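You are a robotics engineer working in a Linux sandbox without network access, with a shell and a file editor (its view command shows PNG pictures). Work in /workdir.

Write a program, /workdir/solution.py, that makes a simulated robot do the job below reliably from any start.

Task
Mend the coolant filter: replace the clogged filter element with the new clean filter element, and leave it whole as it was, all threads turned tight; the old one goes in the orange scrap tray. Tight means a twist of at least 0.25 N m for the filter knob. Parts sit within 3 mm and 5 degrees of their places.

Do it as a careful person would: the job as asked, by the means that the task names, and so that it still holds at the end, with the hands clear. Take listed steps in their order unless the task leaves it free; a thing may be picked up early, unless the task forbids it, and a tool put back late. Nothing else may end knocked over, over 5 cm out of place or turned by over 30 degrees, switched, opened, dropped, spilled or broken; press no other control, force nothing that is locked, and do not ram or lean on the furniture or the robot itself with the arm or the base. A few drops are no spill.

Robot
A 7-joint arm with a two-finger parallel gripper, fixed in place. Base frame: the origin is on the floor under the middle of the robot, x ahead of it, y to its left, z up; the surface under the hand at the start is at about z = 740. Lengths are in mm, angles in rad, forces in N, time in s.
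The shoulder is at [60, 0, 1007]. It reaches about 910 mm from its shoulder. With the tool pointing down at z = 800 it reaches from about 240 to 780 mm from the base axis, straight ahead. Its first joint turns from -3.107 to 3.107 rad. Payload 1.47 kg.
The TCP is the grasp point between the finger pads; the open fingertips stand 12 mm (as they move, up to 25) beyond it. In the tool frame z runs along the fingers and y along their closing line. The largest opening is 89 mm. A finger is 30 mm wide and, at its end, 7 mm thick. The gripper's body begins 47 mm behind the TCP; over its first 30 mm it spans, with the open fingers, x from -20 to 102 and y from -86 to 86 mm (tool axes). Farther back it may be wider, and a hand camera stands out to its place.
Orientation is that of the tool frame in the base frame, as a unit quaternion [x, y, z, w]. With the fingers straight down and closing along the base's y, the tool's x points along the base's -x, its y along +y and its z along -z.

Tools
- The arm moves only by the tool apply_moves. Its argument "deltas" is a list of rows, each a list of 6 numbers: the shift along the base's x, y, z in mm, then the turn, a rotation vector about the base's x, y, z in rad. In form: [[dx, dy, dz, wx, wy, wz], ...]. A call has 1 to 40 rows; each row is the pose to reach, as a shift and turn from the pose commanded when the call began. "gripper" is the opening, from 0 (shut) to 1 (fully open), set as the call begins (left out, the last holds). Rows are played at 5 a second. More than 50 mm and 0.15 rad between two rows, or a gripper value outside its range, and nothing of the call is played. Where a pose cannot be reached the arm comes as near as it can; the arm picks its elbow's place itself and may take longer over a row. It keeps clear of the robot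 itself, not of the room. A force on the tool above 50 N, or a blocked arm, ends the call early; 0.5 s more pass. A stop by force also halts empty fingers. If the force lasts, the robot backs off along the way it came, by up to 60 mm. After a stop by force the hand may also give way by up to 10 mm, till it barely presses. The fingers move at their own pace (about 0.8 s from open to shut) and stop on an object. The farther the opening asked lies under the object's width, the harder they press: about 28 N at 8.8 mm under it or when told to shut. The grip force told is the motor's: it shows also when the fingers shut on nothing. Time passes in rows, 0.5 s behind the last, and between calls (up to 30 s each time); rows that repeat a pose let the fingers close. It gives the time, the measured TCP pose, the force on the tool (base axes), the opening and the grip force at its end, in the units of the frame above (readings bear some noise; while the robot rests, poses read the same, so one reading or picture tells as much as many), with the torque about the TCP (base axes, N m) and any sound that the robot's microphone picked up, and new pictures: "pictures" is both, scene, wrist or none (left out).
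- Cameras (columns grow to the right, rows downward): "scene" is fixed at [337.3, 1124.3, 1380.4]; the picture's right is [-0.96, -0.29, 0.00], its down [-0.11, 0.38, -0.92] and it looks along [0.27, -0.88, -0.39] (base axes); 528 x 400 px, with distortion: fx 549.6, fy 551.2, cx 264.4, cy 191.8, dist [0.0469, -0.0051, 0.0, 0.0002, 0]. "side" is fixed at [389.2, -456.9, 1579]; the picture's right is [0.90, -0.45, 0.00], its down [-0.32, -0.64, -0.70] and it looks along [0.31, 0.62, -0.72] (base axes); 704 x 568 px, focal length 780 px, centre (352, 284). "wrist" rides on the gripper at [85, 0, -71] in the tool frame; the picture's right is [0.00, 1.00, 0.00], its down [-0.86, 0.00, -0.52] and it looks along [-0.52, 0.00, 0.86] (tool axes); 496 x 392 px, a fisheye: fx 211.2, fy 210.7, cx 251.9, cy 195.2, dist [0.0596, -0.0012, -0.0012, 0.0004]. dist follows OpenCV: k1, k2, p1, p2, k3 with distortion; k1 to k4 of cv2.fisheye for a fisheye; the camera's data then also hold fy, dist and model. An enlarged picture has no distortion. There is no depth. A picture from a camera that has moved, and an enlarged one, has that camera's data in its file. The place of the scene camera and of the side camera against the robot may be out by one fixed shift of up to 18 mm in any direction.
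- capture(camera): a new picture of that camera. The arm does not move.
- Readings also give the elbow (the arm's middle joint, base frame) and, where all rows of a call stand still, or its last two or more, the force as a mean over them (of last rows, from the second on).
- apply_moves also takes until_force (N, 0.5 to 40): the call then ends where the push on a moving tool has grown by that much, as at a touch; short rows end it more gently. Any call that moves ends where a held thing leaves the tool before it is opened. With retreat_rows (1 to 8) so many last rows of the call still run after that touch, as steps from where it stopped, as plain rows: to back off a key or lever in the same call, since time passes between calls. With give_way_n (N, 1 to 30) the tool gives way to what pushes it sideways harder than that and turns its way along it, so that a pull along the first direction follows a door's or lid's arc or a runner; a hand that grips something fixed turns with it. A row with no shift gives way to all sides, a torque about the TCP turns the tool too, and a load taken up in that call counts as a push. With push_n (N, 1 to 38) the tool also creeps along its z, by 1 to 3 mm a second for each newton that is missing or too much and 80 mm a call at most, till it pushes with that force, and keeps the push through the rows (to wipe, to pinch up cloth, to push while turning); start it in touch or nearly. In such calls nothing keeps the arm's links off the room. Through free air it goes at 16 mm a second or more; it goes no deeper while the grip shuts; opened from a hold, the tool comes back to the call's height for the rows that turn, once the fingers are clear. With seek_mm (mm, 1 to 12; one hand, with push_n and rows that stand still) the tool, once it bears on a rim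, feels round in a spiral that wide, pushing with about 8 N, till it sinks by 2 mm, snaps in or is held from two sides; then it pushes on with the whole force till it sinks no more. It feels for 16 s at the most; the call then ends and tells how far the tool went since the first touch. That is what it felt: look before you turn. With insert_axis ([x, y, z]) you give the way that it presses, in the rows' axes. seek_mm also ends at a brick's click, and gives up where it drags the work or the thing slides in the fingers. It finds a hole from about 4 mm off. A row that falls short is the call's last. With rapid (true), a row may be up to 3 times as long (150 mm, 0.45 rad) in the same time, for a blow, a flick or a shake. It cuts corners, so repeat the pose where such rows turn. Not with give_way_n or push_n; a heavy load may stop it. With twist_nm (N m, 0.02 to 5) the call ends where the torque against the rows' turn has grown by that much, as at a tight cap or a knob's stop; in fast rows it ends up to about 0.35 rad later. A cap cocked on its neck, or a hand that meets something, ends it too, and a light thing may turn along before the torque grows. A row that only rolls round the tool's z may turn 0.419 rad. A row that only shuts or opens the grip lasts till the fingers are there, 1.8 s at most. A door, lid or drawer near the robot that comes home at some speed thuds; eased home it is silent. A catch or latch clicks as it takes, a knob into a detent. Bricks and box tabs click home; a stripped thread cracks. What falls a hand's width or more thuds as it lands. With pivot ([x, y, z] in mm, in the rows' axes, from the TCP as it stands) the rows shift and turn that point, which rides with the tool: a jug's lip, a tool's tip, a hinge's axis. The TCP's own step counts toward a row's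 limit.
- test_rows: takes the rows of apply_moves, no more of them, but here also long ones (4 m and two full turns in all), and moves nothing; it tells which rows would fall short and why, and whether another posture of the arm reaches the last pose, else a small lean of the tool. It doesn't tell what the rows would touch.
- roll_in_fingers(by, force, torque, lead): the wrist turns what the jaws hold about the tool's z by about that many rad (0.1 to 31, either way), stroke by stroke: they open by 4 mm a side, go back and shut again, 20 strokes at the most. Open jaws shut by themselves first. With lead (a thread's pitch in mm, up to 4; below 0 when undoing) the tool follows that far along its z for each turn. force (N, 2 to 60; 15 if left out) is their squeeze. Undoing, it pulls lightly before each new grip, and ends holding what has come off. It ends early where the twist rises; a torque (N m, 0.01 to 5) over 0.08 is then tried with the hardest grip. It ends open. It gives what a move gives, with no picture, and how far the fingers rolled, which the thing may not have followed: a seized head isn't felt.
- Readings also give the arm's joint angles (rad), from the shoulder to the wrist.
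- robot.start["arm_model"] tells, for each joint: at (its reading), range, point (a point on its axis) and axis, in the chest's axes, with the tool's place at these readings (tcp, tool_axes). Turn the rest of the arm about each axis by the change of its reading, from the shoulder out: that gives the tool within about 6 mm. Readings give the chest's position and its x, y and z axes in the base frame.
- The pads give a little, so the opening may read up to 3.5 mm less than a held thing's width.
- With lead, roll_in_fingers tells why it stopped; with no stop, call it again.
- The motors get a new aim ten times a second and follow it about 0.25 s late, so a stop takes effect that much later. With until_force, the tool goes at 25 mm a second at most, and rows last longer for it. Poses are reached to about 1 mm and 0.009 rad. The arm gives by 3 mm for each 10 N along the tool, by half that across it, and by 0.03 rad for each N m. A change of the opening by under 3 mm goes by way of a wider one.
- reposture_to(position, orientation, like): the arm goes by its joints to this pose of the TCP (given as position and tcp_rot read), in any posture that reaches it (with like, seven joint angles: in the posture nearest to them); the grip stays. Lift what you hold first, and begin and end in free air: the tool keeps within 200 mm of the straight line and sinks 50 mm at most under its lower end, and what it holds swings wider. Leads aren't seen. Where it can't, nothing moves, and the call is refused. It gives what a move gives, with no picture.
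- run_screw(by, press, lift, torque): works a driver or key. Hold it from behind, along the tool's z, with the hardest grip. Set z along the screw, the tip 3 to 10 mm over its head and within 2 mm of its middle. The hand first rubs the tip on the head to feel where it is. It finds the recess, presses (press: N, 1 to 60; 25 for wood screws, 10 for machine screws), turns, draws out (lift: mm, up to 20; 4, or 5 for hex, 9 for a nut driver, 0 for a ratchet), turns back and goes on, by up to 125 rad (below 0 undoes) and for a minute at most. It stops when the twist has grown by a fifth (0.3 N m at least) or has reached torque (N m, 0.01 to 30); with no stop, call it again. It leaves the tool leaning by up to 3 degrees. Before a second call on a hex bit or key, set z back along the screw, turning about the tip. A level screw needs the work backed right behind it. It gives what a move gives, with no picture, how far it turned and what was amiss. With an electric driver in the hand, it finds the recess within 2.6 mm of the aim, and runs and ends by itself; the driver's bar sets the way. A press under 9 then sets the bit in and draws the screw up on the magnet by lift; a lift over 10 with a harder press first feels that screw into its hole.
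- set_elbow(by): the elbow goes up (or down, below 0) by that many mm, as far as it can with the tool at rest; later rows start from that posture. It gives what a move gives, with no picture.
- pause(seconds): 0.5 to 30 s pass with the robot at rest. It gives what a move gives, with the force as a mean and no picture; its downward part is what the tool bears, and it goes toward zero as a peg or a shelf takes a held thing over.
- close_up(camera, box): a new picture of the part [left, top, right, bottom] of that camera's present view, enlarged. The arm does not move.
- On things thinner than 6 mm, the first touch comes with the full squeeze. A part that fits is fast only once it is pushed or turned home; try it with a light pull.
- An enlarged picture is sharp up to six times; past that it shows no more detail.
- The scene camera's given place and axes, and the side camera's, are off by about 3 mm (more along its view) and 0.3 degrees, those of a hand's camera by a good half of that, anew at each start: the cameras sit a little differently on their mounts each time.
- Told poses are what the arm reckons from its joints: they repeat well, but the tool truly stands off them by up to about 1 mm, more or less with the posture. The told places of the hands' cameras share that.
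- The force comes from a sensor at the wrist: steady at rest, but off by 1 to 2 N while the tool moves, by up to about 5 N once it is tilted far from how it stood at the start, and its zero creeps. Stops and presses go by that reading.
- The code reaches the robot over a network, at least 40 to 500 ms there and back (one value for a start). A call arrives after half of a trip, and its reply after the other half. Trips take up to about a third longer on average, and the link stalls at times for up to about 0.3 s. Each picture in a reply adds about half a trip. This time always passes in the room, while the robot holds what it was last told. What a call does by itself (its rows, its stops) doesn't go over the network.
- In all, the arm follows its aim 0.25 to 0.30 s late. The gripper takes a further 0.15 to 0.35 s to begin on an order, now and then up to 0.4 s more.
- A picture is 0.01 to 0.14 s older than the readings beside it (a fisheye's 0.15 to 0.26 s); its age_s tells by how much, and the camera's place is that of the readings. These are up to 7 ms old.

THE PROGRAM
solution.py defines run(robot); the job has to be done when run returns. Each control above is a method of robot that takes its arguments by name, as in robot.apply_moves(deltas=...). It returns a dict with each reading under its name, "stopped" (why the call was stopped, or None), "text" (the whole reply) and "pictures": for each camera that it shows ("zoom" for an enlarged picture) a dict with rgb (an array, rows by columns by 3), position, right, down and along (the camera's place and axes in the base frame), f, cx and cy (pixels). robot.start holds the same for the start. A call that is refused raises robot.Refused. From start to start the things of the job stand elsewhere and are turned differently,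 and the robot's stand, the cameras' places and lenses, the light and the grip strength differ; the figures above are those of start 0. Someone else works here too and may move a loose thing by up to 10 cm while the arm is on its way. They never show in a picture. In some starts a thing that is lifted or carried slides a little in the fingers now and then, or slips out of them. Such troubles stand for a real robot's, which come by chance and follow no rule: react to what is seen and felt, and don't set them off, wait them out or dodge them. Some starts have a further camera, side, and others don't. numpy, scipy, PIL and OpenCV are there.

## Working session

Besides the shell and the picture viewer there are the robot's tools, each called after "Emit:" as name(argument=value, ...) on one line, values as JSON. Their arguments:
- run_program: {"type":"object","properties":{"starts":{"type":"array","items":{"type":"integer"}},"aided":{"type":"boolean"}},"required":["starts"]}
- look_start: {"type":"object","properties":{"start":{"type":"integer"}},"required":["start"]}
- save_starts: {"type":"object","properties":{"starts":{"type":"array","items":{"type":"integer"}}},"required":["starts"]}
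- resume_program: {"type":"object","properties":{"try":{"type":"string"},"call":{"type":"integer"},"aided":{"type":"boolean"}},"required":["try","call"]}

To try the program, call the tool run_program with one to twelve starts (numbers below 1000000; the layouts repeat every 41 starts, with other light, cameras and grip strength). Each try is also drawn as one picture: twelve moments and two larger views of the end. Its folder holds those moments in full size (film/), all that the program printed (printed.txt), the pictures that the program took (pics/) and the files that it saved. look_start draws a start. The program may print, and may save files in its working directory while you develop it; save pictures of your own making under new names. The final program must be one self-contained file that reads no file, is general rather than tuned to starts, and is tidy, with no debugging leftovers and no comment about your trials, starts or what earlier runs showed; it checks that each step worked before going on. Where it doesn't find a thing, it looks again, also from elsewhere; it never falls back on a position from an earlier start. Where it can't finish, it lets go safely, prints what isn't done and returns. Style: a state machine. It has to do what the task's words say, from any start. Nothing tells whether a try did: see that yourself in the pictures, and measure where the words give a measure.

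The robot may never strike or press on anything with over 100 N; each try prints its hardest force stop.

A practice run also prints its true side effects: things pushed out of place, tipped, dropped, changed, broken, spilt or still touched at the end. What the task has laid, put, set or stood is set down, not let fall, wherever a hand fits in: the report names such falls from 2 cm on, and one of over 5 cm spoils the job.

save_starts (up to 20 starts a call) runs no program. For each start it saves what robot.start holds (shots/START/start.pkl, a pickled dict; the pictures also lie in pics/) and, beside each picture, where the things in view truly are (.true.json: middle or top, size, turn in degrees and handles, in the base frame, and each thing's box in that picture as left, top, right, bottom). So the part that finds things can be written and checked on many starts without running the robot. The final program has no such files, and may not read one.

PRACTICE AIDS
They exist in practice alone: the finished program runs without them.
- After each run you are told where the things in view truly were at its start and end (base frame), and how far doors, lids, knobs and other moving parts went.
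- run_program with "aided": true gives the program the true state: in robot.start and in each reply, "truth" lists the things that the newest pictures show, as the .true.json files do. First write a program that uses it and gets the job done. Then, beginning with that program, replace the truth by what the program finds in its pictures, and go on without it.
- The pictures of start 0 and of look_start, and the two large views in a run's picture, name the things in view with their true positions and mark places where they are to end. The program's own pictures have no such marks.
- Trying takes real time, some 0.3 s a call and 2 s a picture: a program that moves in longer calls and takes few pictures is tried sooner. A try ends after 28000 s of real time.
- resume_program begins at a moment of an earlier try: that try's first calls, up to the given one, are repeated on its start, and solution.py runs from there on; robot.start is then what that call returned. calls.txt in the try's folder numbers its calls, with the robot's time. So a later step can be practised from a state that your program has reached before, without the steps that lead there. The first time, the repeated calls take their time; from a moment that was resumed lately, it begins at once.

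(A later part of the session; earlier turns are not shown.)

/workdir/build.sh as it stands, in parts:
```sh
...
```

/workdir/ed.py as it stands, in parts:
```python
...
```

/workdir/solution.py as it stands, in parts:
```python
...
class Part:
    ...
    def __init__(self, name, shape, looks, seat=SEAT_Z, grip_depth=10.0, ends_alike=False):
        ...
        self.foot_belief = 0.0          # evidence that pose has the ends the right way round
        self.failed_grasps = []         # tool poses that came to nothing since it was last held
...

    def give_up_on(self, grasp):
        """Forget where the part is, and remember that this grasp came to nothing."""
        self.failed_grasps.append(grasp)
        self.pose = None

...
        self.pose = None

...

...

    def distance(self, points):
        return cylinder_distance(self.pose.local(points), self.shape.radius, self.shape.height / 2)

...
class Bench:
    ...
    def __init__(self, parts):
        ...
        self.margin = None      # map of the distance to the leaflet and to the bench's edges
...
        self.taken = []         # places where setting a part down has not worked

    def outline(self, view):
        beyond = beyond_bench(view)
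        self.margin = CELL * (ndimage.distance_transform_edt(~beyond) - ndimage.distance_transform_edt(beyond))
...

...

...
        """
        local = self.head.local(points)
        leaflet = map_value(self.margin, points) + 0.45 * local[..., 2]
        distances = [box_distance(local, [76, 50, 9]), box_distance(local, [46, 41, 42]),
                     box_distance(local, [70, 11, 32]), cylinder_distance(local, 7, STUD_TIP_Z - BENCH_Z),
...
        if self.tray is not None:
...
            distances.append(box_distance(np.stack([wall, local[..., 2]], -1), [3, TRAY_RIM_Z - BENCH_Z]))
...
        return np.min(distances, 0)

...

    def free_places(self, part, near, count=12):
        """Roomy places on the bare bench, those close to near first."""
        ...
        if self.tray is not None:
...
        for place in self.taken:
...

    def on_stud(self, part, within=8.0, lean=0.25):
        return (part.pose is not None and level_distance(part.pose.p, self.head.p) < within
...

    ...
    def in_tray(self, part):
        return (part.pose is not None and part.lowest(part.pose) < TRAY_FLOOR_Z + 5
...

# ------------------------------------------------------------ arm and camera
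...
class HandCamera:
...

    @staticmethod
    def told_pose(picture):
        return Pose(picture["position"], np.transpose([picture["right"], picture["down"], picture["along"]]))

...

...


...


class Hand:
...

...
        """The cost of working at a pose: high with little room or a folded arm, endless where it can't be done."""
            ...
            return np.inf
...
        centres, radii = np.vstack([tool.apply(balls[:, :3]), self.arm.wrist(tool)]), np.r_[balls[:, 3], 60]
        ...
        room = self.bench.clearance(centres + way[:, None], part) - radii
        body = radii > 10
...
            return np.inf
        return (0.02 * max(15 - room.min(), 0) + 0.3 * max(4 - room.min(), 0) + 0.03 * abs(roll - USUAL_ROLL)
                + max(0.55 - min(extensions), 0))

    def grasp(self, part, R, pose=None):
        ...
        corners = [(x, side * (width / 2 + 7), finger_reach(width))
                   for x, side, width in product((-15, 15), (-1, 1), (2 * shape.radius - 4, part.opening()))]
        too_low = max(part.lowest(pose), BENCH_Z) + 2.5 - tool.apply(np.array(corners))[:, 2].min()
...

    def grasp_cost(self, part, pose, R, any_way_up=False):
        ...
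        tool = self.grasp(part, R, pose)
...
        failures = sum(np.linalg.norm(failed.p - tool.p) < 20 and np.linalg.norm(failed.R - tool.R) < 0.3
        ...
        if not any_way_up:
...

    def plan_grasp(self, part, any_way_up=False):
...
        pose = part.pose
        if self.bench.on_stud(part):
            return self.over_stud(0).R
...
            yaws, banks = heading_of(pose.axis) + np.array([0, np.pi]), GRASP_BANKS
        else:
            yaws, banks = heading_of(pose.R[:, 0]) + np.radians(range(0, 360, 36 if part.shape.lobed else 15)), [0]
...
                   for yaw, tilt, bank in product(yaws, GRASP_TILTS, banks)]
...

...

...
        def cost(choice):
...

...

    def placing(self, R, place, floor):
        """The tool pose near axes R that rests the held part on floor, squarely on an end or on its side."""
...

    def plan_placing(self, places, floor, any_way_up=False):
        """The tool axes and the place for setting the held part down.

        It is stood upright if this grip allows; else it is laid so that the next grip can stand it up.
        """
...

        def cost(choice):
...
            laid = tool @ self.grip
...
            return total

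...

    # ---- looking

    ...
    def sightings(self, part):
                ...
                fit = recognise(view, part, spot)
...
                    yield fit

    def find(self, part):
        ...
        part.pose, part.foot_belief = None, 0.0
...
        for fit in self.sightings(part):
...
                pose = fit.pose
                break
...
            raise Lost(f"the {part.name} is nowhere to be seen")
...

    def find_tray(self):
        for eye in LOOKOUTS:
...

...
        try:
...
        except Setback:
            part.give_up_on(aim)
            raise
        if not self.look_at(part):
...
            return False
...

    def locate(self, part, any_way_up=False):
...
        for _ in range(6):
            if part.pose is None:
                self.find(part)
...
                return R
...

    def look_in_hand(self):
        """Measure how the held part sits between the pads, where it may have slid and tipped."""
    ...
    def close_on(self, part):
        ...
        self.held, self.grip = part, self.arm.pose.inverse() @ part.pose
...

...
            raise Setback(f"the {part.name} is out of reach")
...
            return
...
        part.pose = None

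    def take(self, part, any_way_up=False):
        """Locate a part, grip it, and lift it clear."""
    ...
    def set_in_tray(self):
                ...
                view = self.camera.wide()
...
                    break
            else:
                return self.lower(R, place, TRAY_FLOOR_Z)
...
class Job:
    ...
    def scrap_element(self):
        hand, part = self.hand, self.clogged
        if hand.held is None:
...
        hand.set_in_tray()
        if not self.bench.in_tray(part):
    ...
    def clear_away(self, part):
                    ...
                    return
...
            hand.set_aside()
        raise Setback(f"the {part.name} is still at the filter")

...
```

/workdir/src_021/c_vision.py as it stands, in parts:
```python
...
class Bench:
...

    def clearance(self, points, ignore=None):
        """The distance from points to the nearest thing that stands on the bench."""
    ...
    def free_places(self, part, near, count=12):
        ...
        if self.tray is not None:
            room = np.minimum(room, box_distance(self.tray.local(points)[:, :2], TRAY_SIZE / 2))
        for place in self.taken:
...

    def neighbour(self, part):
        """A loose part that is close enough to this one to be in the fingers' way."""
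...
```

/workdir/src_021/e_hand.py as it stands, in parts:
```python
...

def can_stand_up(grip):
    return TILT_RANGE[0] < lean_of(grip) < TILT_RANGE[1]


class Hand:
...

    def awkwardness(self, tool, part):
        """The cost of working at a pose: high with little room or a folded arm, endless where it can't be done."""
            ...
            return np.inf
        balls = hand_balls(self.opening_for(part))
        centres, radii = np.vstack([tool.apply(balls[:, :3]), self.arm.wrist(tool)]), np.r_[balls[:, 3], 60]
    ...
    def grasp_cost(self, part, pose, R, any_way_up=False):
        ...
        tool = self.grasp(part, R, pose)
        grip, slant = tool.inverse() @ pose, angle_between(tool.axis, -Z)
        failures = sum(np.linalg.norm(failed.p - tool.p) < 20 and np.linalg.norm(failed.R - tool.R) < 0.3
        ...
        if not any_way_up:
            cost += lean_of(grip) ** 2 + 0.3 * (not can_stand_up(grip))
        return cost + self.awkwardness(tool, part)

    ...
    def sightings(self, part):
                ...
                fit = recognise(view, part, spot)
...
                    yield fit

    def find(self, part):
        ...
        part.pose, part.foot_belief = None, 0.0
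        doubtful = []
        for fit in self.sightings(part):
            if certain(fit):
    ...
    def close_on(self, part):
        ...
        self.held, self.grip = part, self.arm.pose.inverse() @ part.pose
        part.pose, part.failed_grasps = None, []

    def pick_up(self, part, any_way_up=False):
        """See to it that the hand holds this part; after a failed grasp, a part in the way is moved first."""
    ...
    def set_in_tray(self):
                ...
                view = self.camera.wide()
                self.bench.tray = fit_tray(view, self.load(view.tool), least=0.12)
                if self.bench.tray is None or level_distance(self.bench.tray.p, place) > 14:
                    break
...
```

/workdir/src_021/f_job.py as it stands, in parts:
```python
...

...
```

```bash
cd /workdir && cp -r src src_021 && python3 - <<'E'
from ed import *
# --- bench
between(C,"    def neighbour(self, part):","    def on_stud(self, part,","")
sub(C,'''        self.taken = []''','''        self.wall_y = None      # of the wall along the bench's right edge
        self.taken = []''')
sub(C,'''ndimage.distance_transform_edt(beyond))
''','''ndimage.distance_transform_edt(beyond))
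        self.wall_y = MAP_Y[~beyond].min()
''')
between(C,"    def clearance(self, points, ignore=None):","    def free_places(",'''    def clearance(self, points, part=None):
        """The distance from points to the nearest thing but the part.

        For a part on the floor of the tray or of the bench, the other side of the tray's wall counts as solid.
        """
        local = self.head.local(points)
        leaflet = map_value(self.margin, points) + 0.45 * local[..., 2]
        distances = [box_distance(local, [76, 50, 9]), box_distance(local, [46, 41, 42]),
                     box_distance(local, [70, 11, 32]), cylinder_distance(local, 7, STUD_TIP_Z - BENCH_Z),
                     np.where(points[..., 0] > self.head.p[0] + 60, leaflet, np.inf), points[..., 1] - self.wall_y]
        if self.tray is not None:
            wall = self.outside_tray(points)
            if part is not None and part.pose is not None and part.lowest(part.pose) < TRAY_FLOOR_Z + 8:
                wall = np.maximum(wall * np.sign(self.outside_tray(part.pose.p)), 0)
            distances.append(box_distance(np.stack([wall, local[..., 2]], -1), [3, TRAY_RIM_Z - BENCH_Z]))
        distances += [other.distance(points) for other in self.parts if other is not part and other.pose is not None]
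        return np.min(distances, 0)

    def outside_tray(self, points):
        return box_distance(self.tray.local(points)[..., :2], TRAY_SIZE / 2 - 2)

''')
sub(C,"room = np.minimum(room, box_distance(self.tray.local(points)[:, :2], TRAY_SIZE / 2))","room = np.minimum(room, self.outside_tray(points))")
sub(C,'''        return (part.pose is not None and part.lowest(part.pose) < TRAY_FLOOR_Z + 5
                and (np.abs(self.tray.local(part.pose.p)[:2]) < TRAY_SIZE / 2 - 15).all())
''','''        return (part.pose is not None and part.lowest(part.pose) < TRAY_FLOOR_Z + 5
                and self.outside_tray(part.pose.p) < -13)
''')
# --- part
between(B,"        self.failed_grasps = []","    def distance(self, points):",'''        self.failed_grasps = []         # tool poses that came to nothing since it was last held
        self.false_leads = []           # places where it seemed to be since then, and was not

    def give_up_on(self, grasp):
        """Forget where the part is, and remember that this grasp came to nothing."""
        self.failed_grasps.append(grasp)
        self.pose = None

    def not_there(self):
        self.false_leads.append(self.pose.p)
        self.pose = None

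    def fallen(self):
        return self.pose is not None and abs(self.pose.axis[2]) < np.cos(0.2)

    def opening(self):
        """How wide the fingers open for it: less where it may have rolled up against something."""
        return 2 * self.shape.radius + (10 if self.fallen() or self.failed_grasps else 22)

''')
# --- hand
between(E,"    @staticmethod\n    def opening_for(part):","    def awkwardness(","")
s=open(E).read().replace("self.opening_for(part)","part.opening()"); open(E,'w').write(s)
sub(E,"def awkwardness(self, tool, part):","def awkwardness(self, tool, part, width):")
sub(E,"balls = hand_balls(part.opening())","balls = hand_balls(width)")
sub(E,'''        body = radii > 10
        if min(room[3:].min(), room[:, body].min(), (centres[:, 2] - radii)[body].min() - BENCH_Z - 2) < 3:
            return np.inf
''','''        body = radii > 10
        over_bench = (centres[:, 2] - radii)[body].min() - BENCH_Z
        if room.min() < -3 or room[3:].min() < 3 or room[:, body].min() < 3 or over_bench < 5:
            return np.inf
''')
sub(E,"return cost + self.awkwardness(tool, part)","return cost + self.awkwardness(tool, part, part.opening())")
between(E,"    def plan_grasp(self, part, any_way_up=False):","    def placing(self, R, place, floor):",'''    def plan_grasp(self, part, any_way_up=False):
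        """The tool axes for taking a part, or None if the hand has no room for it."""
        pose = part.pose
        if self.bench.on_stud(part):
            return self.over_stud(0).R
        if part.fallen():
            yaws, banks = heading_of(pose.axis) + np.array([0, np.pi]), GRASP_BANKS
        else:
            yaws, banks = heading_of(pose.R[:, 0]) + np.radians(range(0, 360, 36 if part.shape.lobed else 15)), [0]
        choices = [turn(bank * pose.axis) @ tool_axes(yaw, tilt)
                   for yaw, tilt, bank in product(yaws, GRASP_TILTS, banks)]
        return cheapest(choices, lambda R: self.grasp_cost(part, pose, R, any_way_up))

    def stroke(self, part, R, way):
        """The first and the last tool pose of a stroke of the shut fingertips over the top of a part."""
        top = part.pose.p + Z * part.shape.depth(-part.pose.R)
        return [Pose(top - finger_reach(0) * R[:, 2] + distance * way, R) for distance in (-4, 30)]

    def plan_stroke(self, part):
        """The tool axes and the way for rolling a part toward where it has more room, or None."""
        def cost(choice):
            room = self.bench.clearance(part.pose.apply(part.shape.vertices) + 17 * choice[1], part)
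            return (sum(self.awkwardness(tool, part, 0) for tool in self.stroke(part, *choice))
                    - min(room.min(), 15) - np.minimum(room, 30).mean())

        headings = heading_of(part.pose.axis) + np.radians((90, 270) if part.fallen() else range(0, 360, 45))
        return cheapest([(tool_axes(heading + about, tilt), turn(heading * Z) @ X) for heading, about, tilt
                         in product(headings, (0, np.pi), (0,))], cost)

''')
sub(E,'''        return cheapest([(tool_axes(heading + about, tilt), turn(heading * Z) @ X) for heading, about, tilt
                         in product(headings, (0, np.pi), (0,))], cost)
''','''        return cheapest([(tool_axes(heading + about), turn(heading * Z) @ X)
                         for heading, about in product(headings, (0, np.pi))], cost)
''')
between(E,"    def plan_placing(self, places, floor, any_way_up=False):","    # ---- looking",'''    def plan_placing(self, places, floor, any_way_up=False):
        """The tool axes and the place for setting the held part down.

        It is stood upright if this grip allows; else it is laid so that the next grip can stand it up.
        """
        part = self.held

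        def cost(choice):
            R, rank = choice
            tool = self.placing(R, places[rank], floor)
            laid = tool @ self.grip
            total = 0.005 * rank + self.awkwardness(tool, part, part.opening())
            if any_way_up:
                return total + angle_between(tool.axis, -Z) ** 2
            if laid.axis[2] < -0.5:
                return total + 8
            if laid.axis[2] < 0.5:
                next_grasp = tool_axes(heading_of(-laid.axis), max(GRASP_TILTS))
                return total + 2 + min(self.grasp_cost(part, laid, next_grasp), 5)
            return total

        tilts = filter(can_tilt, wrap(lean_of(self.grip) + np.arange(4) * np.pi / 2))
        best = cheapest([(tool_axes(yaw, tilt), rank) for tilt, yaw, rank
                         in product(tilts, np.radians(range(0, 360, 20)), range(len(places)))], cost)
        if best is None:
            raise Setback(f"no way to set the {part.name} down")
        return best[0], places[best[1]]

''')
sub(E,'''def can_stand_up(grip):
    return TILT_RANGE[0] < lean_of(grip) < TILT_RANGE[1]
''','''def can_tilt(tilt):
    return TILT_RANGE[0] < tilt < TILT_RANGE[1]


def cheapest(choices, cost):
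    """The choice of the lowest cost, or None if all costs are endless."""
    costs = [cost(choice) for choice in choices]
    return choices[np.argmin(costs)] if np.isfinite(min(costs)) else None
''')
sub(E,'''        grip, slant = tool.inverse() @ pose, angle_between(tool.axis, -Z)''','''        lean, slant = lean_of(tool.inverse() @ pose), angle_between(tool.axis, -Z)''')
sub(E,"cost += lean_of(grip) ** 2 + 0.3 * (not can_stand_up(grip))","cost += lean ** 2 + 0.3 * (not can_tilt(lean))")
sub(E,'''                if convincing(fit) and fit.colour > 0.12 and not other_element(view, part, fit.pose):
''','''                on_bench = map_value(self.bench.margin, fit.pose.p) > 0
                if convincing(fit) and fit.colour > 0.12 and on_bench and not other_element(view, part, fit.pose):
''')
between(E,"        doubtful = []\n","    def find_tray(self):",'''        best, pose = 0.75, None
        for fit in self.sightings(part):
            doubts = sum(level_distance(place, fit.pose.p) < 30 for place in part.false_leads)
            if certain(fit) and not doubts:
                pose = fit.pose
                break
            if merit(fit) - 0.2 * doubts > best:
                best, pose = merit(fit) - 0.2 * doubts, fit.pose
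        if pose is None:
            raise Lost(f"the {part.name} is nowhere to be seen")
        part.pose = pose

''')
between(E,"    def locate(self, part, any_way_up=False):","    def look_in_hand(self):",'''    def approach(self, part, aim):
        """Bring the open hand behind aim and measure the part; True if it is about where it was thought to be."""
        expected = part.pose
        try:
            self.travel(aim.shifted(-STAND_OFF * aim.axis), part.opening())
        except Setback:
            part.give_up_on(aim)
            raise
        if not self.look_at(part):
            part.not_there()
            return False
        return np.linalg.norm(part.pose.p - expected.p) < 12 and angle_between(part.pose.axis, expected.axis) < 0.12

    def locate(self, part, any_way_up=False):
        """Find a part, make room for the fingers if need be, and approach it; gives the tool axes for taking it."""
        for _ in range(6):
            if part.pose is None:
                self.find(part)
            R = self.plan_grasp(part, any_way_up)
            if R is None:
                self.roll_clear(part)
            elif self.approach(part, self.grasp(part, R)):
                return R
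        raise Setback(f"the hand does not get to the {part.name}")

''')
between(E,"    def pick_up(self, part, any_way_up=False):","    def take(self, part, any_way_up=False):",'''    def roll_clear(self, part):
        """Roll a part away from what it lies against, under a light push of the shut fingertips."""
        plan = self.plan_stroke(part)
        if plan is None:
            part.not_there()
            raise Setback(f"the {part.name} is out of reach")
        if not self.approach(part, self.stroke(part, *plan)[0]):
            return
        first, last = self.stroke(part, *plan)
        self.arm.grip(0)
        self.move(first.shifted(20 * Z))
        if self.feel(first.shifted(-6 * Z), 10, 3):
            self.arm.play(self.arm.path(last.at_height(self.arm.pose.p[2]), 15), push_n=4)
        self.move(self.arm.pose.shifted(STAND_OFF * Z))
        part.pose = None

''')
sub(E,"part.pose, part.failed_grasps = None, []","part.pose, part.failed_grasps, part.false_leads = None, [], []")
sub(E,'''                self.bench.tray = fit_tray(view, self.load(view.tool), least=0.12)
                if self.bench.tray is None or level_distance(self.bench.tray.p, place) > 14:
                    break
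''','''                glimpse = fit_tray(view, self.load(view.tool), least=0.12)
                if glimpse is None or level_distance(glimpse.p, place) > 14:
                    self.bench.tray = None
                    break
''')
sub(F,'''        hand.pick_up(part, any_way_up=True)
''','''        if hand.held is None:
            hand.take(part, any_way_up=True)
''')
sub(F,'''                hand.pick_up(part)
            hand.set_aside()
''','''                hand.take(part)
            hand.set_aside()
''')
sub(F,'''            hand.pick_up(part)
            if hand.holds''','''            if hand.held is None:
                hand.take(part)
            if hand.holds''')
E
cat > h_wall.py <<'E'

def _hook(job,spy):
    """lay parts against the tray / head by dropping them close beside these"""
    rng=np.random.default_rng()
    hand,arm=job.hand,job.arm; m0=hand.move
    todo={State.SCRAP_ELEMENT,(State.REMOVE_BOWL,State.FIT_ELEMENT,State.FIT_BOWL)[rng.integers(3)]}
    def move(target,width=None):
        if hand.held is not None and job.step in todo and level_distance(target.p,arm.pose.p)>60:
            todo.discard(job.step); part=hand.held; T=job.bench.tray; best=None
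            for k in range(400):
                a=rng.integers(4); n=T.R@turn(a*np.pi/2*Z)@X; t=np.cross(Z,n)*rng.choice([-1,1])
                c=T.p+n*(TRAY_SIZE[a%2]/2+part.shape.radius+6)+t*rng.uniform(-10,60)
                R=tool_axes(heading_of(t)+rng.uniform(-.15,.15),0.95)
                tool=part.resting(c,BENCH_Z+6,R@hand.grip.R)@hand.grip.inverse()
                pts=c+np.linspace(-120,30,8)[:,None]*t+25*Z; job.bench.tray=None; room=job.bench.clearance(pts,part).min(); job.bench.tray=T
                if np.isfinite(hand.awkwardness(tool,part,2*part.shape.radius+6)) and room>part.shape.radius+3: best=tool; break
            if best is None: print('HOOK no place'); return m0(target,width)
            hand.travel(best); w=arm.width; arm.grip(w+8); spy.pause(seconds=1); arm.move(best.shifted(100*Z)); arm.grip(w-14)
            print('HOOK laid',part.name,'at',c)
            hand.check_load()
        m0(target,width)
    hand.move=move
E
./build.sh dev.py h_wall.py; grep -n "can_stand_up\|opening_for\|pick_up\|neighbour" solution.py
```

```text
1743 solution.py
```

Emit:
run_program(starts=[94,95,96,97,98,99,100,101], aided=true)

```text
start 94: the program ran to its end; ended at 1967 s after 705 calls; force stops 0; side effects: cf scrap tipped; picture: runs/022_start94/film.png
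truly, at the start (base frame, mm): clean filter element middle [607.0, 30.0, 775.0], turned -4.0 degrees; filter bowl middle [730.0, 30.0, 817.0], turned -90.0 degrees; filter knob middle [729.0, 30.0, 873.0], turned -90.0 degrees; orange scrap tray top [626.0, 197.0, 744.0], turned -122.0 degrees; scrap tray middle [626.0, 197.0, 757.0], turned -122.0 degrees
truly, at the end (base frame, mm): clean filter element middle [731.0, 30.0, 811.0], turned -11.0 degrees; filter bowl middle [730.0, 31.0, 817.0], turned -156.0 degrees; filter knob middle [729.0, 29.0, 873.0], turned -27.0 degrees; clogged filter element middle [556.0, 280.0, 778.0], turned 173.0 degrees; orange scrap tray top [601.0, 273.0, 815.0], turned -157.0 degrees; scrap tray middle [596.0, 286.0, 815.0], turned -157.0 degrees
HOOK laid bowl at [564.15 283.41 744.  ]
Could not lift off the bowl: the bowl slipped out of the fingers
HOOK laid clogged element at [682.72 281.65 744.  ]
Could not put the clogged element in the scrap tray: the clogged element slipped out of the fingers
Could not put the clogged element in the scrap tray: the clogged element is not in the tray
Could not put the bowl back: the arm fell short of a pose
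Could not put the bowl back: the arm fell short of a pose
Could not put the bowl back: the arm fell short of a pose
Could not put the bowl back: the arm fell short of a pose
Could not put the bowl back: the arm fell short of a pose
Could not look the work over: the clogged element is nowhere to be seen
Could not look the work over: the clogged element is no longer in the tray
Could not put the clogged element in the scrap tray: the clogged element is out of reach
Could not put the clogged element in the scrap tray: the clogged element is nowhere to be seen
Could not put the clogged element in the scrap tray: the clogged element is nowhere to be seen
Not done: put the clogged element in the scrap tray; fit the clean element; put the bowl back; start the knob on its thread; screw the knob down; make sure that the knob is tight; look the work over
END SCRAP_ELEMENT {'REMOVE_BOWL': 1, 'SCRAP_ELEMENT': 6, 'FIT_BOWL': 5, 'INSPECT': 1}

start 95: the program ran to its end; ended at 815 s after 287 calls; force stops 0; side effects: none; picture: runs/022_start95/film.png
truly, at the start (base frame, mm): clean filter element middle [439.0, -93.0, 775.0], turned 28.0 degrees; filter bowl middle [630.0, 80.0, 817.0], turned -90.0 degrees; filter knob middle [629.0, 80.0, 873.0], turned -90.0 degrees; orange scrap tray top [562.0, 290.0, 744.0], turned -55.0 degrees
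truly, at the end (base frame, mm): clean filter element middle [630.0, 79.0, 811.0], turned 50.0 degrees; filter bowl middle [630.0, 80.0, 817.0], turned -66.0 degrees; filter knob middle [629.0, 79.0, 873.0], turned -24.0 degrees; clogged filter element middle [569.0, 285.0, 766.0], turned 150.0 degrees; orange scrap tray top [567.0, 283.0, 744.0], turned -56.0 degrees
HOOK laid bowl at [482.14 228.3  744.  ]
Could not lift off the bowl: the bowl slipped out of the fingers
HOOK laid clogged element at [552.4  405.61 744.  ]
Could not put the clogged element in the scrap tray: the clogged element slipped out of the fingers
Done: the element is changed, the old one is in the tray, the knob bears 0.56 N m.
END INSPECT {'REMOVE_BOWL': 1, 'SCRAP_ELEMENT': 1}

start 96: the program ran to its end; ended at 872 s after 313 calls; force stops 0; side effects: none; picture: runs/022_start96/film.png
truly, at the start (base frame, mm): clean filter element middle [646.0, -67.0, 775.0], turned -127.0 degrees; filter bowl middle [680.0, 80.0, 817.0], turned -90.0 degrees; filter knob middle [679.0, 80.0, 873.0], turned -90.0 degrees; orange scrap tray top [621.0, 339.0, 744.0], turned -95.0 degrees; scrap tray middle [621.0, 339.0, 757.0], turned -95.0 degrees
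truly, at the end (base frame, mm): clean filter element middle [681.0, 80.0, 811.0], turned -99.0 degrees; filter bowl middle [680.0, 80.0, 817.0], turned -93.0 degrees; filter knob middle [680.0, 79.0, 873.0], turned -21.0 degrees; clogged filter element middle [633.0, 334.0, 766.0], turned 68.0 degrees; orange scrap tray top [631.0, 331.0, 744.0], turned -97.0 degrees
HOOK laid clogged element at [679.96 438.5  744.  ]
Could not put the clogged element in the scrap tray: the clogged element slipped out of the fingers
HOOK laid clean element at [531.11 387.03 744.  ]
Could not fit the clean element: the clean element slipped out of the fingers
Done: the element is changed, the old one is in the tray, the knob bears 0.43 N m.
END INSPECT {'SCRAP_ELEMENT': 1, 'FIT_ELEMENT': 1}

start 97: the program ran to its end; ended at 904 s after 331 calls; force stops 0; side effects: none; picture: runs/022_start97/film.png
truly, at the start (base frame, mm): clean filter element middle [566.0, -49.0, 775.0], turned 84.0 degrees; filter bowl middle [630.0, 130.0, 817.0], turned -90.0 degrees; filter knob middle [629.0, 130.0, 873.0], turned -90.0 degrees; orange scrap tray top [456.0, 244.0, 744.0], turned -102.0 degrees
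truly, at the end (base frame, mm): clean filter element middle [630.0, 131.0, 811.0], turned 116.0 degrees; filter bowl middle [630.0, 130.0, 817.0], turned -123.0 degrees; filter knob middle [630.0, 129.0, 873.0], turned -16.0 degrees; clogged filter element middle [458.0, 242.0, 766.0], turned 29.0 degrees; orange scrap tray top [456.0, 245.0, 744.0], turned -104.0 degrees; scrap tray middle [456.0, 245.0, 757.0], turned -104.0 degrees
HOOK laid bowl at [466.06 348.91 744.  ]
Could not lift off the bowl: the bowl slipped out of the fingers
HOOK laid clogged element at [549.63 235.44 744.  ]
Could not put the clogged element in the scrap tray: the clogged element slipped out of the fingers
Done: the element is changed, the old one is in the tray, the knob bears 0.43 N m.
END INSPECT {'REMOVE_BOWL': 1, 'SCRAP_ELEMENT': 1}

start 98: the program ran to its end; ended at 1032 s after 398 calls; force stops 0; side effects: none; picture: runs/022_start98/film.png
truly, at the start (base frame, mm): clean filter element middle [814.0, -49.0, 775.0], turned -139.0 degrees; filter bowl middle [680.0, -20.0, 817.0], turned -90.0 degrees; filter knob middle [679.0, -20.0, 873.0], turned -90.0 degrees; orange scrap tray top [556.0, 201.0, 744.0], turned -128.0 degrees
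truly, at the end (base frame, mm): clean filter element middle [681.0, -20.0, 811.0], turned 149.0 degrees; filter bowl middle [680.0, -20.0, 817.0], turned 167.0 degrees; filter knob middle [679.0, -21.0, 873.0], turned -30.0 degrees; clogged filter element middle [552.0, 196.0, 766.0], turned 33.0 degrees; orange scrap tray top [559.0, 200.0, 744.0], turned -125.0 degrees; scrap tray middle [559.0, 200.0, 757.0], turned -125.0 degrees
HOOK laid clogged element at [659.31 178.43 744.  ]
Could not put the clogged element in the scrap tray: the clogged element slipped out of the fingers
HOOK laid bowl at [616.01 292.25 744.  ]
Could not put the bowl back: the bowl slipped out of the fingers
Could not put the bowl back: a move was stopped: stopped in row 8: the held thing left the tool; the commanded pose is now the measured one
Done: the element is changed, the old one is in the tray, the knob bears 0.48 N m.
END INSPECT {'SCRAP_ELEMENT': 1, 'FIT_BOWL': 2}

start 99: the program ran to its end; ended at 1490 s after 617 calls; force stops 0; side effects: none; picture: runs/022_start99/film.png
truly, at the start (base frame, mm): clean filter element middle [557.0, 164.0, 775.0], turned 71.0 degrees; filter bowl middle [680.0, 80.0, 817.0], turned -90.0 degrees; filter knob middle [679.0, 80.0, 873.0], turned -90.0 degrees; orange scrap tray top [666.0, 289.0, 744.0], turned -91.0 degrees
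truly, at the end (base frame, mm): clean filter element middle [680.0, 80.0, 811.0], turned 44.0 degrees; filter bowl middle [680.0, 80.0, 817.0], turned -87.0 degrees; filter knob middle [679.0, 79.0, 873.0], turned -24.0 degrees; clogged filter element middle [684.0, 391.0, 762.0], turned 93.0 degrees; orange scrap tray top [664.0, 290.0, 744.0], turned -92.0 degrees
HOOK laid clogged element at [706.56 391.   744.  ]
Could not put the clogged element in the scrap tray: the clogged element slipped out of the fingers
Could not put the clogged element in the scrap tray: the clogged element is out of reach
Could not put the clogged element in the scrap tray: the clogged element is out of reach
HOOK laid clean element at [677.14 185.   744.  ]
Could not fit the clean element: the clean element slipped out of the fingers
Could not look the work over: the clogged element is no longer in the tray
Could not put the clogged element in the scrap tray: the clogged element is out of reach
Could not put the clogged element in the scrap tray: the clogged element is out of reach
Could not put the clogged element in the scrap tray: the clogged element is nowhere to be seen
Could not put the clogged element in the scrap tray: the clogged element is nowhere to be seen
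Could not put the clogged element in the scrap tray: the clogged element is nowhere to be seen
Not done: put the clogged element in the scrap tray; fit the clean element; put the bowl back; start the knob on its thread; screw the knob down; make sure that the knob is tight; look the work over
END SCRAP_ELEMENT {'SCRAP_ELEMENT': 9, 'FIT_ELEMENT': 1}

start 100: the program ran to its end; ended at 891 s after 315 calls; force stops 0; side effects: none; picture: runs/022_start100/film.png
truly, at the start (base frame, mm): clean filter element middle [485.0, -239.0, 775.0], turned 54.0 degrees; filter bowl middle [630.0, -20.0, 817.0], turned -90.0 degrees; filter knob middle [629.0, -20.0, 873.0], turned -90.0 degrees; orange scrap tray top [498.0, 225.0, 744.0], turned -107.0 degrees
truly, at the end (base frame, mm): clean filter element middle [630.0, -19.0, 811.0], turned 39.0 degrees; filter bowl middle [631.0, -20.0, 817.0], turned -82.0 degrees; filter knob middle [630.0, -21.0, 873.0], turned 6.0 degrees; clogged filter element middle [499.0, 226.0, 766.0], turned -130.0 degrees; orange scrap tray top [497.0, 225.0, 744.0], turned -107.0 degrees; scrap tray middle [497.0, 225.0, 757.0], turned -107.0 degrees
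HOOK laid clogged element at [442.23 132.84 744.  ]
Could not put the clogged element in the scrap tray: the clogged element slipped out of the fingers
HOOK laid clean element at [569.75 315.94 744.  ]
Could not fit the clean element: the clean element slipped out of the fingers
Done: the element is changed, the old one is in the tray, the knob bears 0.50 N m.
END INSPECT {'SCRAP_ELEMENT': 1, 'FIT_ELEMENT': 1}

start 101: the program ran to its end; ended at 873 s after 335 calls; force stops 0; side effects: none; picture: runs/022_start101/film.png
truly, at the start (base frame, mm): clean filter element middle [680.0, -100.0, 775.0], turned 162.0 degrees; filter bowl middle [730.0, 80.0, 817.0], turned -90.0 degrees; filter knob middle [729.0, 80.0, 873.0], turned -90.0 degrees; orange scrap tray top [612.0, 258.0, 744.0], turned -69.0 degrees
truly, at the end (base frame, mm): clean filter element middle [730.0, 81.0, 811.0], turned -175.0 degrees; filter bowl middle [730.0, 80.0, 817.0], turned -99.0 degrees; filter knob middle [729.0, 79.0, 873.0], turned -25.0 degrees; clogged filter element middle [614.0, 259.0, 765.0], turned -110.0 degrees; orange scrap tray top [612.0, 258.0, 744.0], turned -69.0 degrees
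HOOK laid clogged element at [536.92 183.37 744.  ]
Could not put the clogged element in the scrap tray: the clogged element slipped out of the fingers
HOOK laid bowl at [505.56 258.99 744.  ]
Could not put the bowl back: the bowl slipped out of the fingers
Done: the element is changed, the old one is in the tray, the knob bears 0.56 N m.
END INSPECT {'SCRAP_ELEMENT': 1, 'FIT_BOWL': 1}
```

```bash
cd /workdir && ls && cat build.sh && wc -l src/*.py && cat src/a_head.py src/b_shape.py
```

```text
build.sh
dev.py
dv.py
ed.py
fallback_014.py
h_any.py
h_drop.py
h_look.py
h_post.py
h_wall.py
lg.py
lib0.py
mont.py
pics
rep.py
runs
shots
show.py
solution.py
src
src_017
src_021
start0
summ.py
t1.py
t10.py
t11.py
t12.py
t13.py
t14.py
t15.py
t2.py
t3.py
t4.py
t5.py
t6.py
t7.py
t8.py
t9.py
v
wides.py
#!/bin/bash
# build.sh [extra files...]: no args = final program
cd /workdir; cat src/*.py "$@" > solution.py; python3 -c "import solution" && wc -l solution.py
  139 src/a_head.py
  178 src/b_shape.py
  387 src/c_vision.py
  185 src/d_arm.py
  488 src/e_hand.py
  275 src/f_job.py
 1652 total
"""Replace the clogged element of the coolant filter.

A state machine (class Job) unscrews the knob, lifts off the bowl, sets the old
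element down in the scrap tray, and puts the clean element, the bowl and the
knob back on the stud.  Every part is found in the hand camera's pictures by
fitting its outline, on the bench as well as in the fingers.
Lengths are in mm, angles in rad, forces in N, torques in N m.
"""
from collections import Counter, namedtuple
from contextlib import suppress
from enum import Enum
from functools import cached_property
from itertools import product

import cv2
import numpy as np
from scipy import ndimage
from scipy.spatial.distance import cdist
from scipy.spatial.transform import Rotation

X, Y, Z = np.eye(3)

BENCH_Z = 740.0
SEAT_Z = BENCH_Z + 36.0         # where the element and the bowl stand on the filter's head
STUD_TIP_Z = SEAT_Z + 91.0
TRAY_FLOOR_Z = BENCH_Z + 4.0
TRAY_RIM_Z = BENCH_Z + 35.0
TRAY_SIZE = np.array([150.0, 130.0])
THREAD_PITCH = 1.25
LOOSENING_TORQUE = 1.0
TIGHTENING_TORQUE = 0.42
TIGHT_TORQUE = 0.25 + 0.05      # what the task asks for, and a margin for the sensor's noise


class Setback(Exception):
    """A step did not work; the job has to take stock before it goes on."""


class Lost(Setback):
    """A search of the whole bench has found nothing."""


# ------------------------------------------------------------------ geometry

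def unit(v):
    return v / np.maximum(np.linalg.norm(v, axis=-1, keepdims=True), 1e-9)


def turn(vector):
    """The rotation matrix of a rotation vector."""
    return Rotation.from_rotvec(vector).as_matrix()


def turn_vector(matrix):
    return Rotation.from_matrix(matrix).as_rotvec()


def angle_between(a, b):
    return np.arctan2(np.linalg.norm(np.cross(a, b)), a @ b)


def swing(a, b):
    """The shortest rotation vector that takes direction a to direction b."""
    return unit(np.cross(a, b)) * angle_between(a, b)


def wrap(angle, period=2 * np.pi):
    return (angle + period / 2) % period - period / 2


def heading_of(v):
    return np.arctan2(v[1], v[0])


def at_height(point, z):
    return np.array([point[0], point[1], z], float)


def level_distance(a, b):
    return np.hypot(a[..., 0] - b[..., 0], a[..., 1] - b[..., 1])


def box_distance(points, half_sizes):
    outside = np.abs(points) - half_sizes
    return np.linalg.norm(np.maximum(outside, 0), axis=-1) + np.minimum(outside.max(-1), 0)


def cylinder_distance(points, radius, half_height):
    return box_distance(np.stack([level_distance(points, 0 * Z), points[..., 2]], -1), [radius, half_height])


def pointing_down(yaw):
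    """Tool axes with the fingers straight down and the camera toward yaw."""
    return turn(yaw * Z) @ np.diag([1.0, -1.0, -1.0])


def grid(half_sizes, step):
    """Offsets that fill a box."""
    ticks = [step * np.arange(-int(h / step), int(h / step) + 1) for h in half_sizes]
    return np.stack(np.meshgrid(*ticks, indexing="ij"), -1).reshape(-1, len(ticks))


def ramp(value, zero, one):
    return np.clip((value - zero) / (one - zero), 0.0, 1.0)


class Pose:
    """A place p and axes R (as columns)."""

    def __init__(self, p, R=np.eye(3)):
        self.p = np.array(p, float)
        self.R = 1.5 * R - 0.5 * R @ R.T @ R    # keeps rounding errors from building up

    def __matmul__(self, other):
        return Pose(self.apply(other.p), self.R @ other.R)

    @property
    def axis(self):
        return self.R[:, 2]

    def apply(self, points):
        return points @ self.R.T + self.p

    def local(self, points):
        return (points - self.p) @ self.R

    def inverse(self):
        return Pose(-self.p @ self.R, self.R.T)

    def shifted(self, shift):
        return Pose(self.p + shift, self.R)

    def at_height(self, z):
        return Pose(at_height(self.p, z), self.R)

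    def upended(self):
        return Pose(self.p, self.R * [1, -1, -1])


# -------------------------------------------------------------------- shapes

class Shape:
    """A round or five-lobed solid about its z axis, with the origin at half height.

    Each row of the profile, from the foot up, gives: height, radius, depth of
    the lobes, and whether a line shows there.  A cover is a second shape that
    stands on its top and hides some of it.
    """
    SIDES = 60
    LOBES = 5

    def __init__(self, profile, cover=None):
        self.profile, self.cover = np.array(profile, float), cover
        self.height = self.profile[-1, 0]
        self.profile[:, 0] -= self.height / 2
        self.radius = (self.profile[:, 1] + self.profile[:, 2]).max()
        self.lobed = bool(self.profile[:, 2].any())
        rings = [self.profile[0]]
        for low, high in zip(self.profile, self.profile[1:]):
            pieces = int((high[0] - low[0]) / 2.5) + 1
            rings += [(low + (high - low) * k / pieces) * [1, 1, 1, 0] for k in range(1, pieces)]
            rings.append(high)
        self._build_mesh(np.array(rings))

    def _build_mesh(self, rings):
        angles = np.arange(self.SIDES) * 2 * np.pi / self.SIDES
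        r = rings[:, 1:2] + rings[:, 2:3] * np.cos(self.LOBES * angles)
        here = np.stack([r * np.cos(angles), r * np.sin(angles), rings[:, :1] + 0 * r], -1)
        beside = np.roll(here, -1, 1)
        normals = unit(np.cross(beside[1:] - here[:-1], here[1:] - beside[:-1]))

        def joined(around, upward):
            return np.concatenate([around.reshape(-1, 3), upward.reshape(-1, 3)])

        self.vertices = here.reshape(-1, 3)
        self.faces = ((here[:-1] + beside[1:]) / 2).reshape(-1, 3)
        self.normals = normals.reshape(-1, 3)
        self.edge_points = joined((here + beside)[1:-1] / 2, (here[1:] + here[:-1]) / 2)
        self.edge_tangents = unit(joined((beside - here)[1:-1], here[1:] - here[:-1]))
        self.edge_sides = joined(normals[:-1], normals), joined(normals[1:], np.roll(normals, 1, 1))
        self.edge_drawn = np.zeros(len(self.edge_points), bool)
        drawn = np.repeat(rings[1:-1, 3] > 0, self.SIDES)
        self.edge_drawn[:len(drawn)] = drawn

    def contains(self, points, skin=0.15):
        z = points[..., 2]
        radius, lobe = (np.interp(z, self.profile[:, 0], self.profile[:, k]) for k in (1, 2))
        radius = radius + lobe * np.cos(self.LOBES * np.arctan2(points[..., 1], points[..., 0]))
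        return (np.abs(z) < self.height / 2 - skin) & (level_distance(points, 0 * Z) < radius - skin)

    def hides(self, points, eye):
        rays = points + np.arange(1.0, 36.0, 1.5)[:, None, None] * unit(eye - points)
        hidden = self.contains(rays)
        if self.cover is not None:
            hidden |= self.cover.contains(rays - Z * (self.height + self.cover.height) / 2, skin=-2.0)
        return hidden.any(0)

    def lines(self, eye):
        """Points and tangents of the outline and of the creases that show from eye."""
        to_eye = eye - self.edge_points
        left, right = (np.einsum("ij,ij->i", side, to_eye) > 0 for side in self.edge_sides)
        shown = np.flatnonzero((left != right) | (left & self.edge_drawn))
        shown = shown[~self.hides(self.edge_points[shown], eye)]
        return self.edge_points[shown], self.edge_tangents[shown]

    def surface(self, eye, count=60):
        """Some points of the side that faces eye."""
        facing = np.maximum(np.einsum("ij,ij->i", self.normals, unit(eye - self.faces)) - 0.25, 0)
        share = np.cumsum(facing)
        points = self.faces[np.searchsorted(share, (np.arange(count) + 0.5) / count * share[-1])]
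        return points if self.cover is None else points[~self.hides(points, eye)]

    def depth(self, R):
        """How far the solid reaches below its middle when it is turned by R."""
        return -(self.vertices @ R[2]).min()

    def spins(self, count=8):
        """The turns about its own axis that look different."""
        count = count if self.lobed else 1
        return [turn(Z * 2 * np.pi / self.LOBES * k / count) for k in range(count)]

    def resting_attitudes(self):
        """The ways to stand or lie on a level floor whose outlines differ."""
        standing = [turn(tilt * Y) @ spin for tilt in (0, np.pi)[:1 + self.lobed] for spin in self.spins(6)]
        lying = [min((turn(tilt * Y) @ spin for tilt in np.radians(range(55, 95))), key=self.depth)
                 for spin in self.spins(2)]
        lying += [turn(np.pi / 2 * Y) @ self.spins(2)[-1]] * self.lobed
        headings = np.radians(range(0, 360, 15) if self.lobed else range(0, 180, 8))
        return standing + [turn(heading * Z) @ R for heading in headings for R in lying]

    def leaning_attitudes(self):
        tilts = np.radians(range(20, 180, 20) if self.lobed else range(10, 90, 14))
        return [turn(heading * Z) @ turn(tilt * Y) @ spin for tilt in tilts for spin in self.spins(2)
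                for heading in np.arange(0, 2 * np.pi, (tilts[1] - tilts[0]) / np.sin(tilt))]


BOWL_PROFILE = [(0, 25.6, 0, 0), (0, 25.7, 0, 1), (0, 28, 0, 1), (76, 28, 0, 1), (82, 28, 0, 1),
                (82, 4.7, 0, 1), (82, 4.6, 0, 0)]
BOWL = Shape(BOWL_PROFILE)
ELEMENT = Shape([(0, 9.3, 0, 0), (0, 9.4, 0, 1), (0, 21.8, 0, 1), (6, 22, 0, 1), (6.1, 21.3, 0, 0),
                 (63.9, 21.3, 0, 0), (64, 22, 0, 1), (70, 21.8, 0, 1), (70, 7.8, 0, 1), (70, 7.7, 0, 0)])
KNOB = Shape([(0, 4, 0, 0), (0, 10.1, 0, 1), (2.6, 10, 0, 1), (15.3, 10, 0, 0), (15.3, 15, 1.65, 0),
              (19, 17.45, 1.9, 0), (27, 17.45, 1.9, 0), (30, 15.2, 1.65, 1), (30, 1, 0, 0)])
BOWL_UNDER_KNOB = Shape(BOWL_PROFILE, cover=KNOB)


def looks_blue(warmth, lightness):
    return ramp(warmth, -0.7, -1.0)


def looks_black(warmth, lightness):
    glaring = ramp(warmth, -0.25, -0.4) * ramp(lightness, 0.0, -0.3)
    return np.maximum(ramp(lightness, -0.7, -1.1), glaring) * ramp(warmth, -0.85, -0.65)


def looks_white(warmth, lightness):
    return ramp(warmth, -0.08, -0.22) * ramp(warmth, -0.75, -0.6) * ramp(lightness, -1.3, -0.9)


def looks_brown(warmth, lightness):
    return ramp(lightness, -0.1, -1.0) * ramp(warmth, -0.45, -0.3) * ramp(warmth, 0.9, 0.6)


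def looks_orange(warmth, lightness):
    return ramp(warmth + 0.25 * lightness, 0.13, 0.28) * ramp(lightness, -1.9, -1.6)


def looks_odd(warmth, lightness):
    return ramp(np.abs(warmth) + 0.4 * np.abs(lightness), 0.2, 0.35)


def looks_like_bench(warmth, lightness):
    return (np.abs(warmth) < 0.25) & (lightness > -0.8)


class Part:
    """A loose part, and where it was last seen (None while that isn't known)."""

    def __init__(self, name, shape, looks, seat=SEAT_Z, grip_depth=10.0, ends_alike=False):
        self.name, self.shape, self.looks = name, shape, looks
        self.seat = seat                # height of its foot in the whole filter
        self.grip_depth = grip_depth    # how far under its top the TCP goes
        self.ends_alike = ends_alike    # it has a right way up that its outline doesn't tell
        self.pose = None
        self.foot_belief = 0.0          # evidence that pose has the ends the right way round
        self.failed_grasps = []         # tool poses that came to nothing since it was last held
        self.false_leads = []           # places where it seemed to be since then, and was not

    def give_up_on(self, grasp):
        """Forget where the part is, and remember that this grasp came to nothing."""
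        self.failed_grasps.append(grasp)
        self.pose = None

    def not_there(self):
        self.false_leads.append(self.pose.p)
        self.pose = None

    def fallen(self):
        return self.pose is not None and abs(self.pose.axis[2]) < np.cos(0.2)

    def opening(self):
        """How wide the fingers open for it: less where it may have rolled up against something."""
        return 2 * self.shape.radius + (10 if self.fallen() or self.failed_grasps else 22)

    def distance(self, points):
        return cylinder_distance(self.pose.local(points), self.shape.radius, self.shape.height / 2)

    def foot(self, pose):
        return pose.p - pose.axis * self.shape.height / 2

    def lowest(self, pose):
        return pose.p[2] - self.shape.depth(pose.R)

    def resting(self, place, floor, R=np.eye(3)):
        return Pose(at_height(place, floor + self.shape.depth(R)), R)
```

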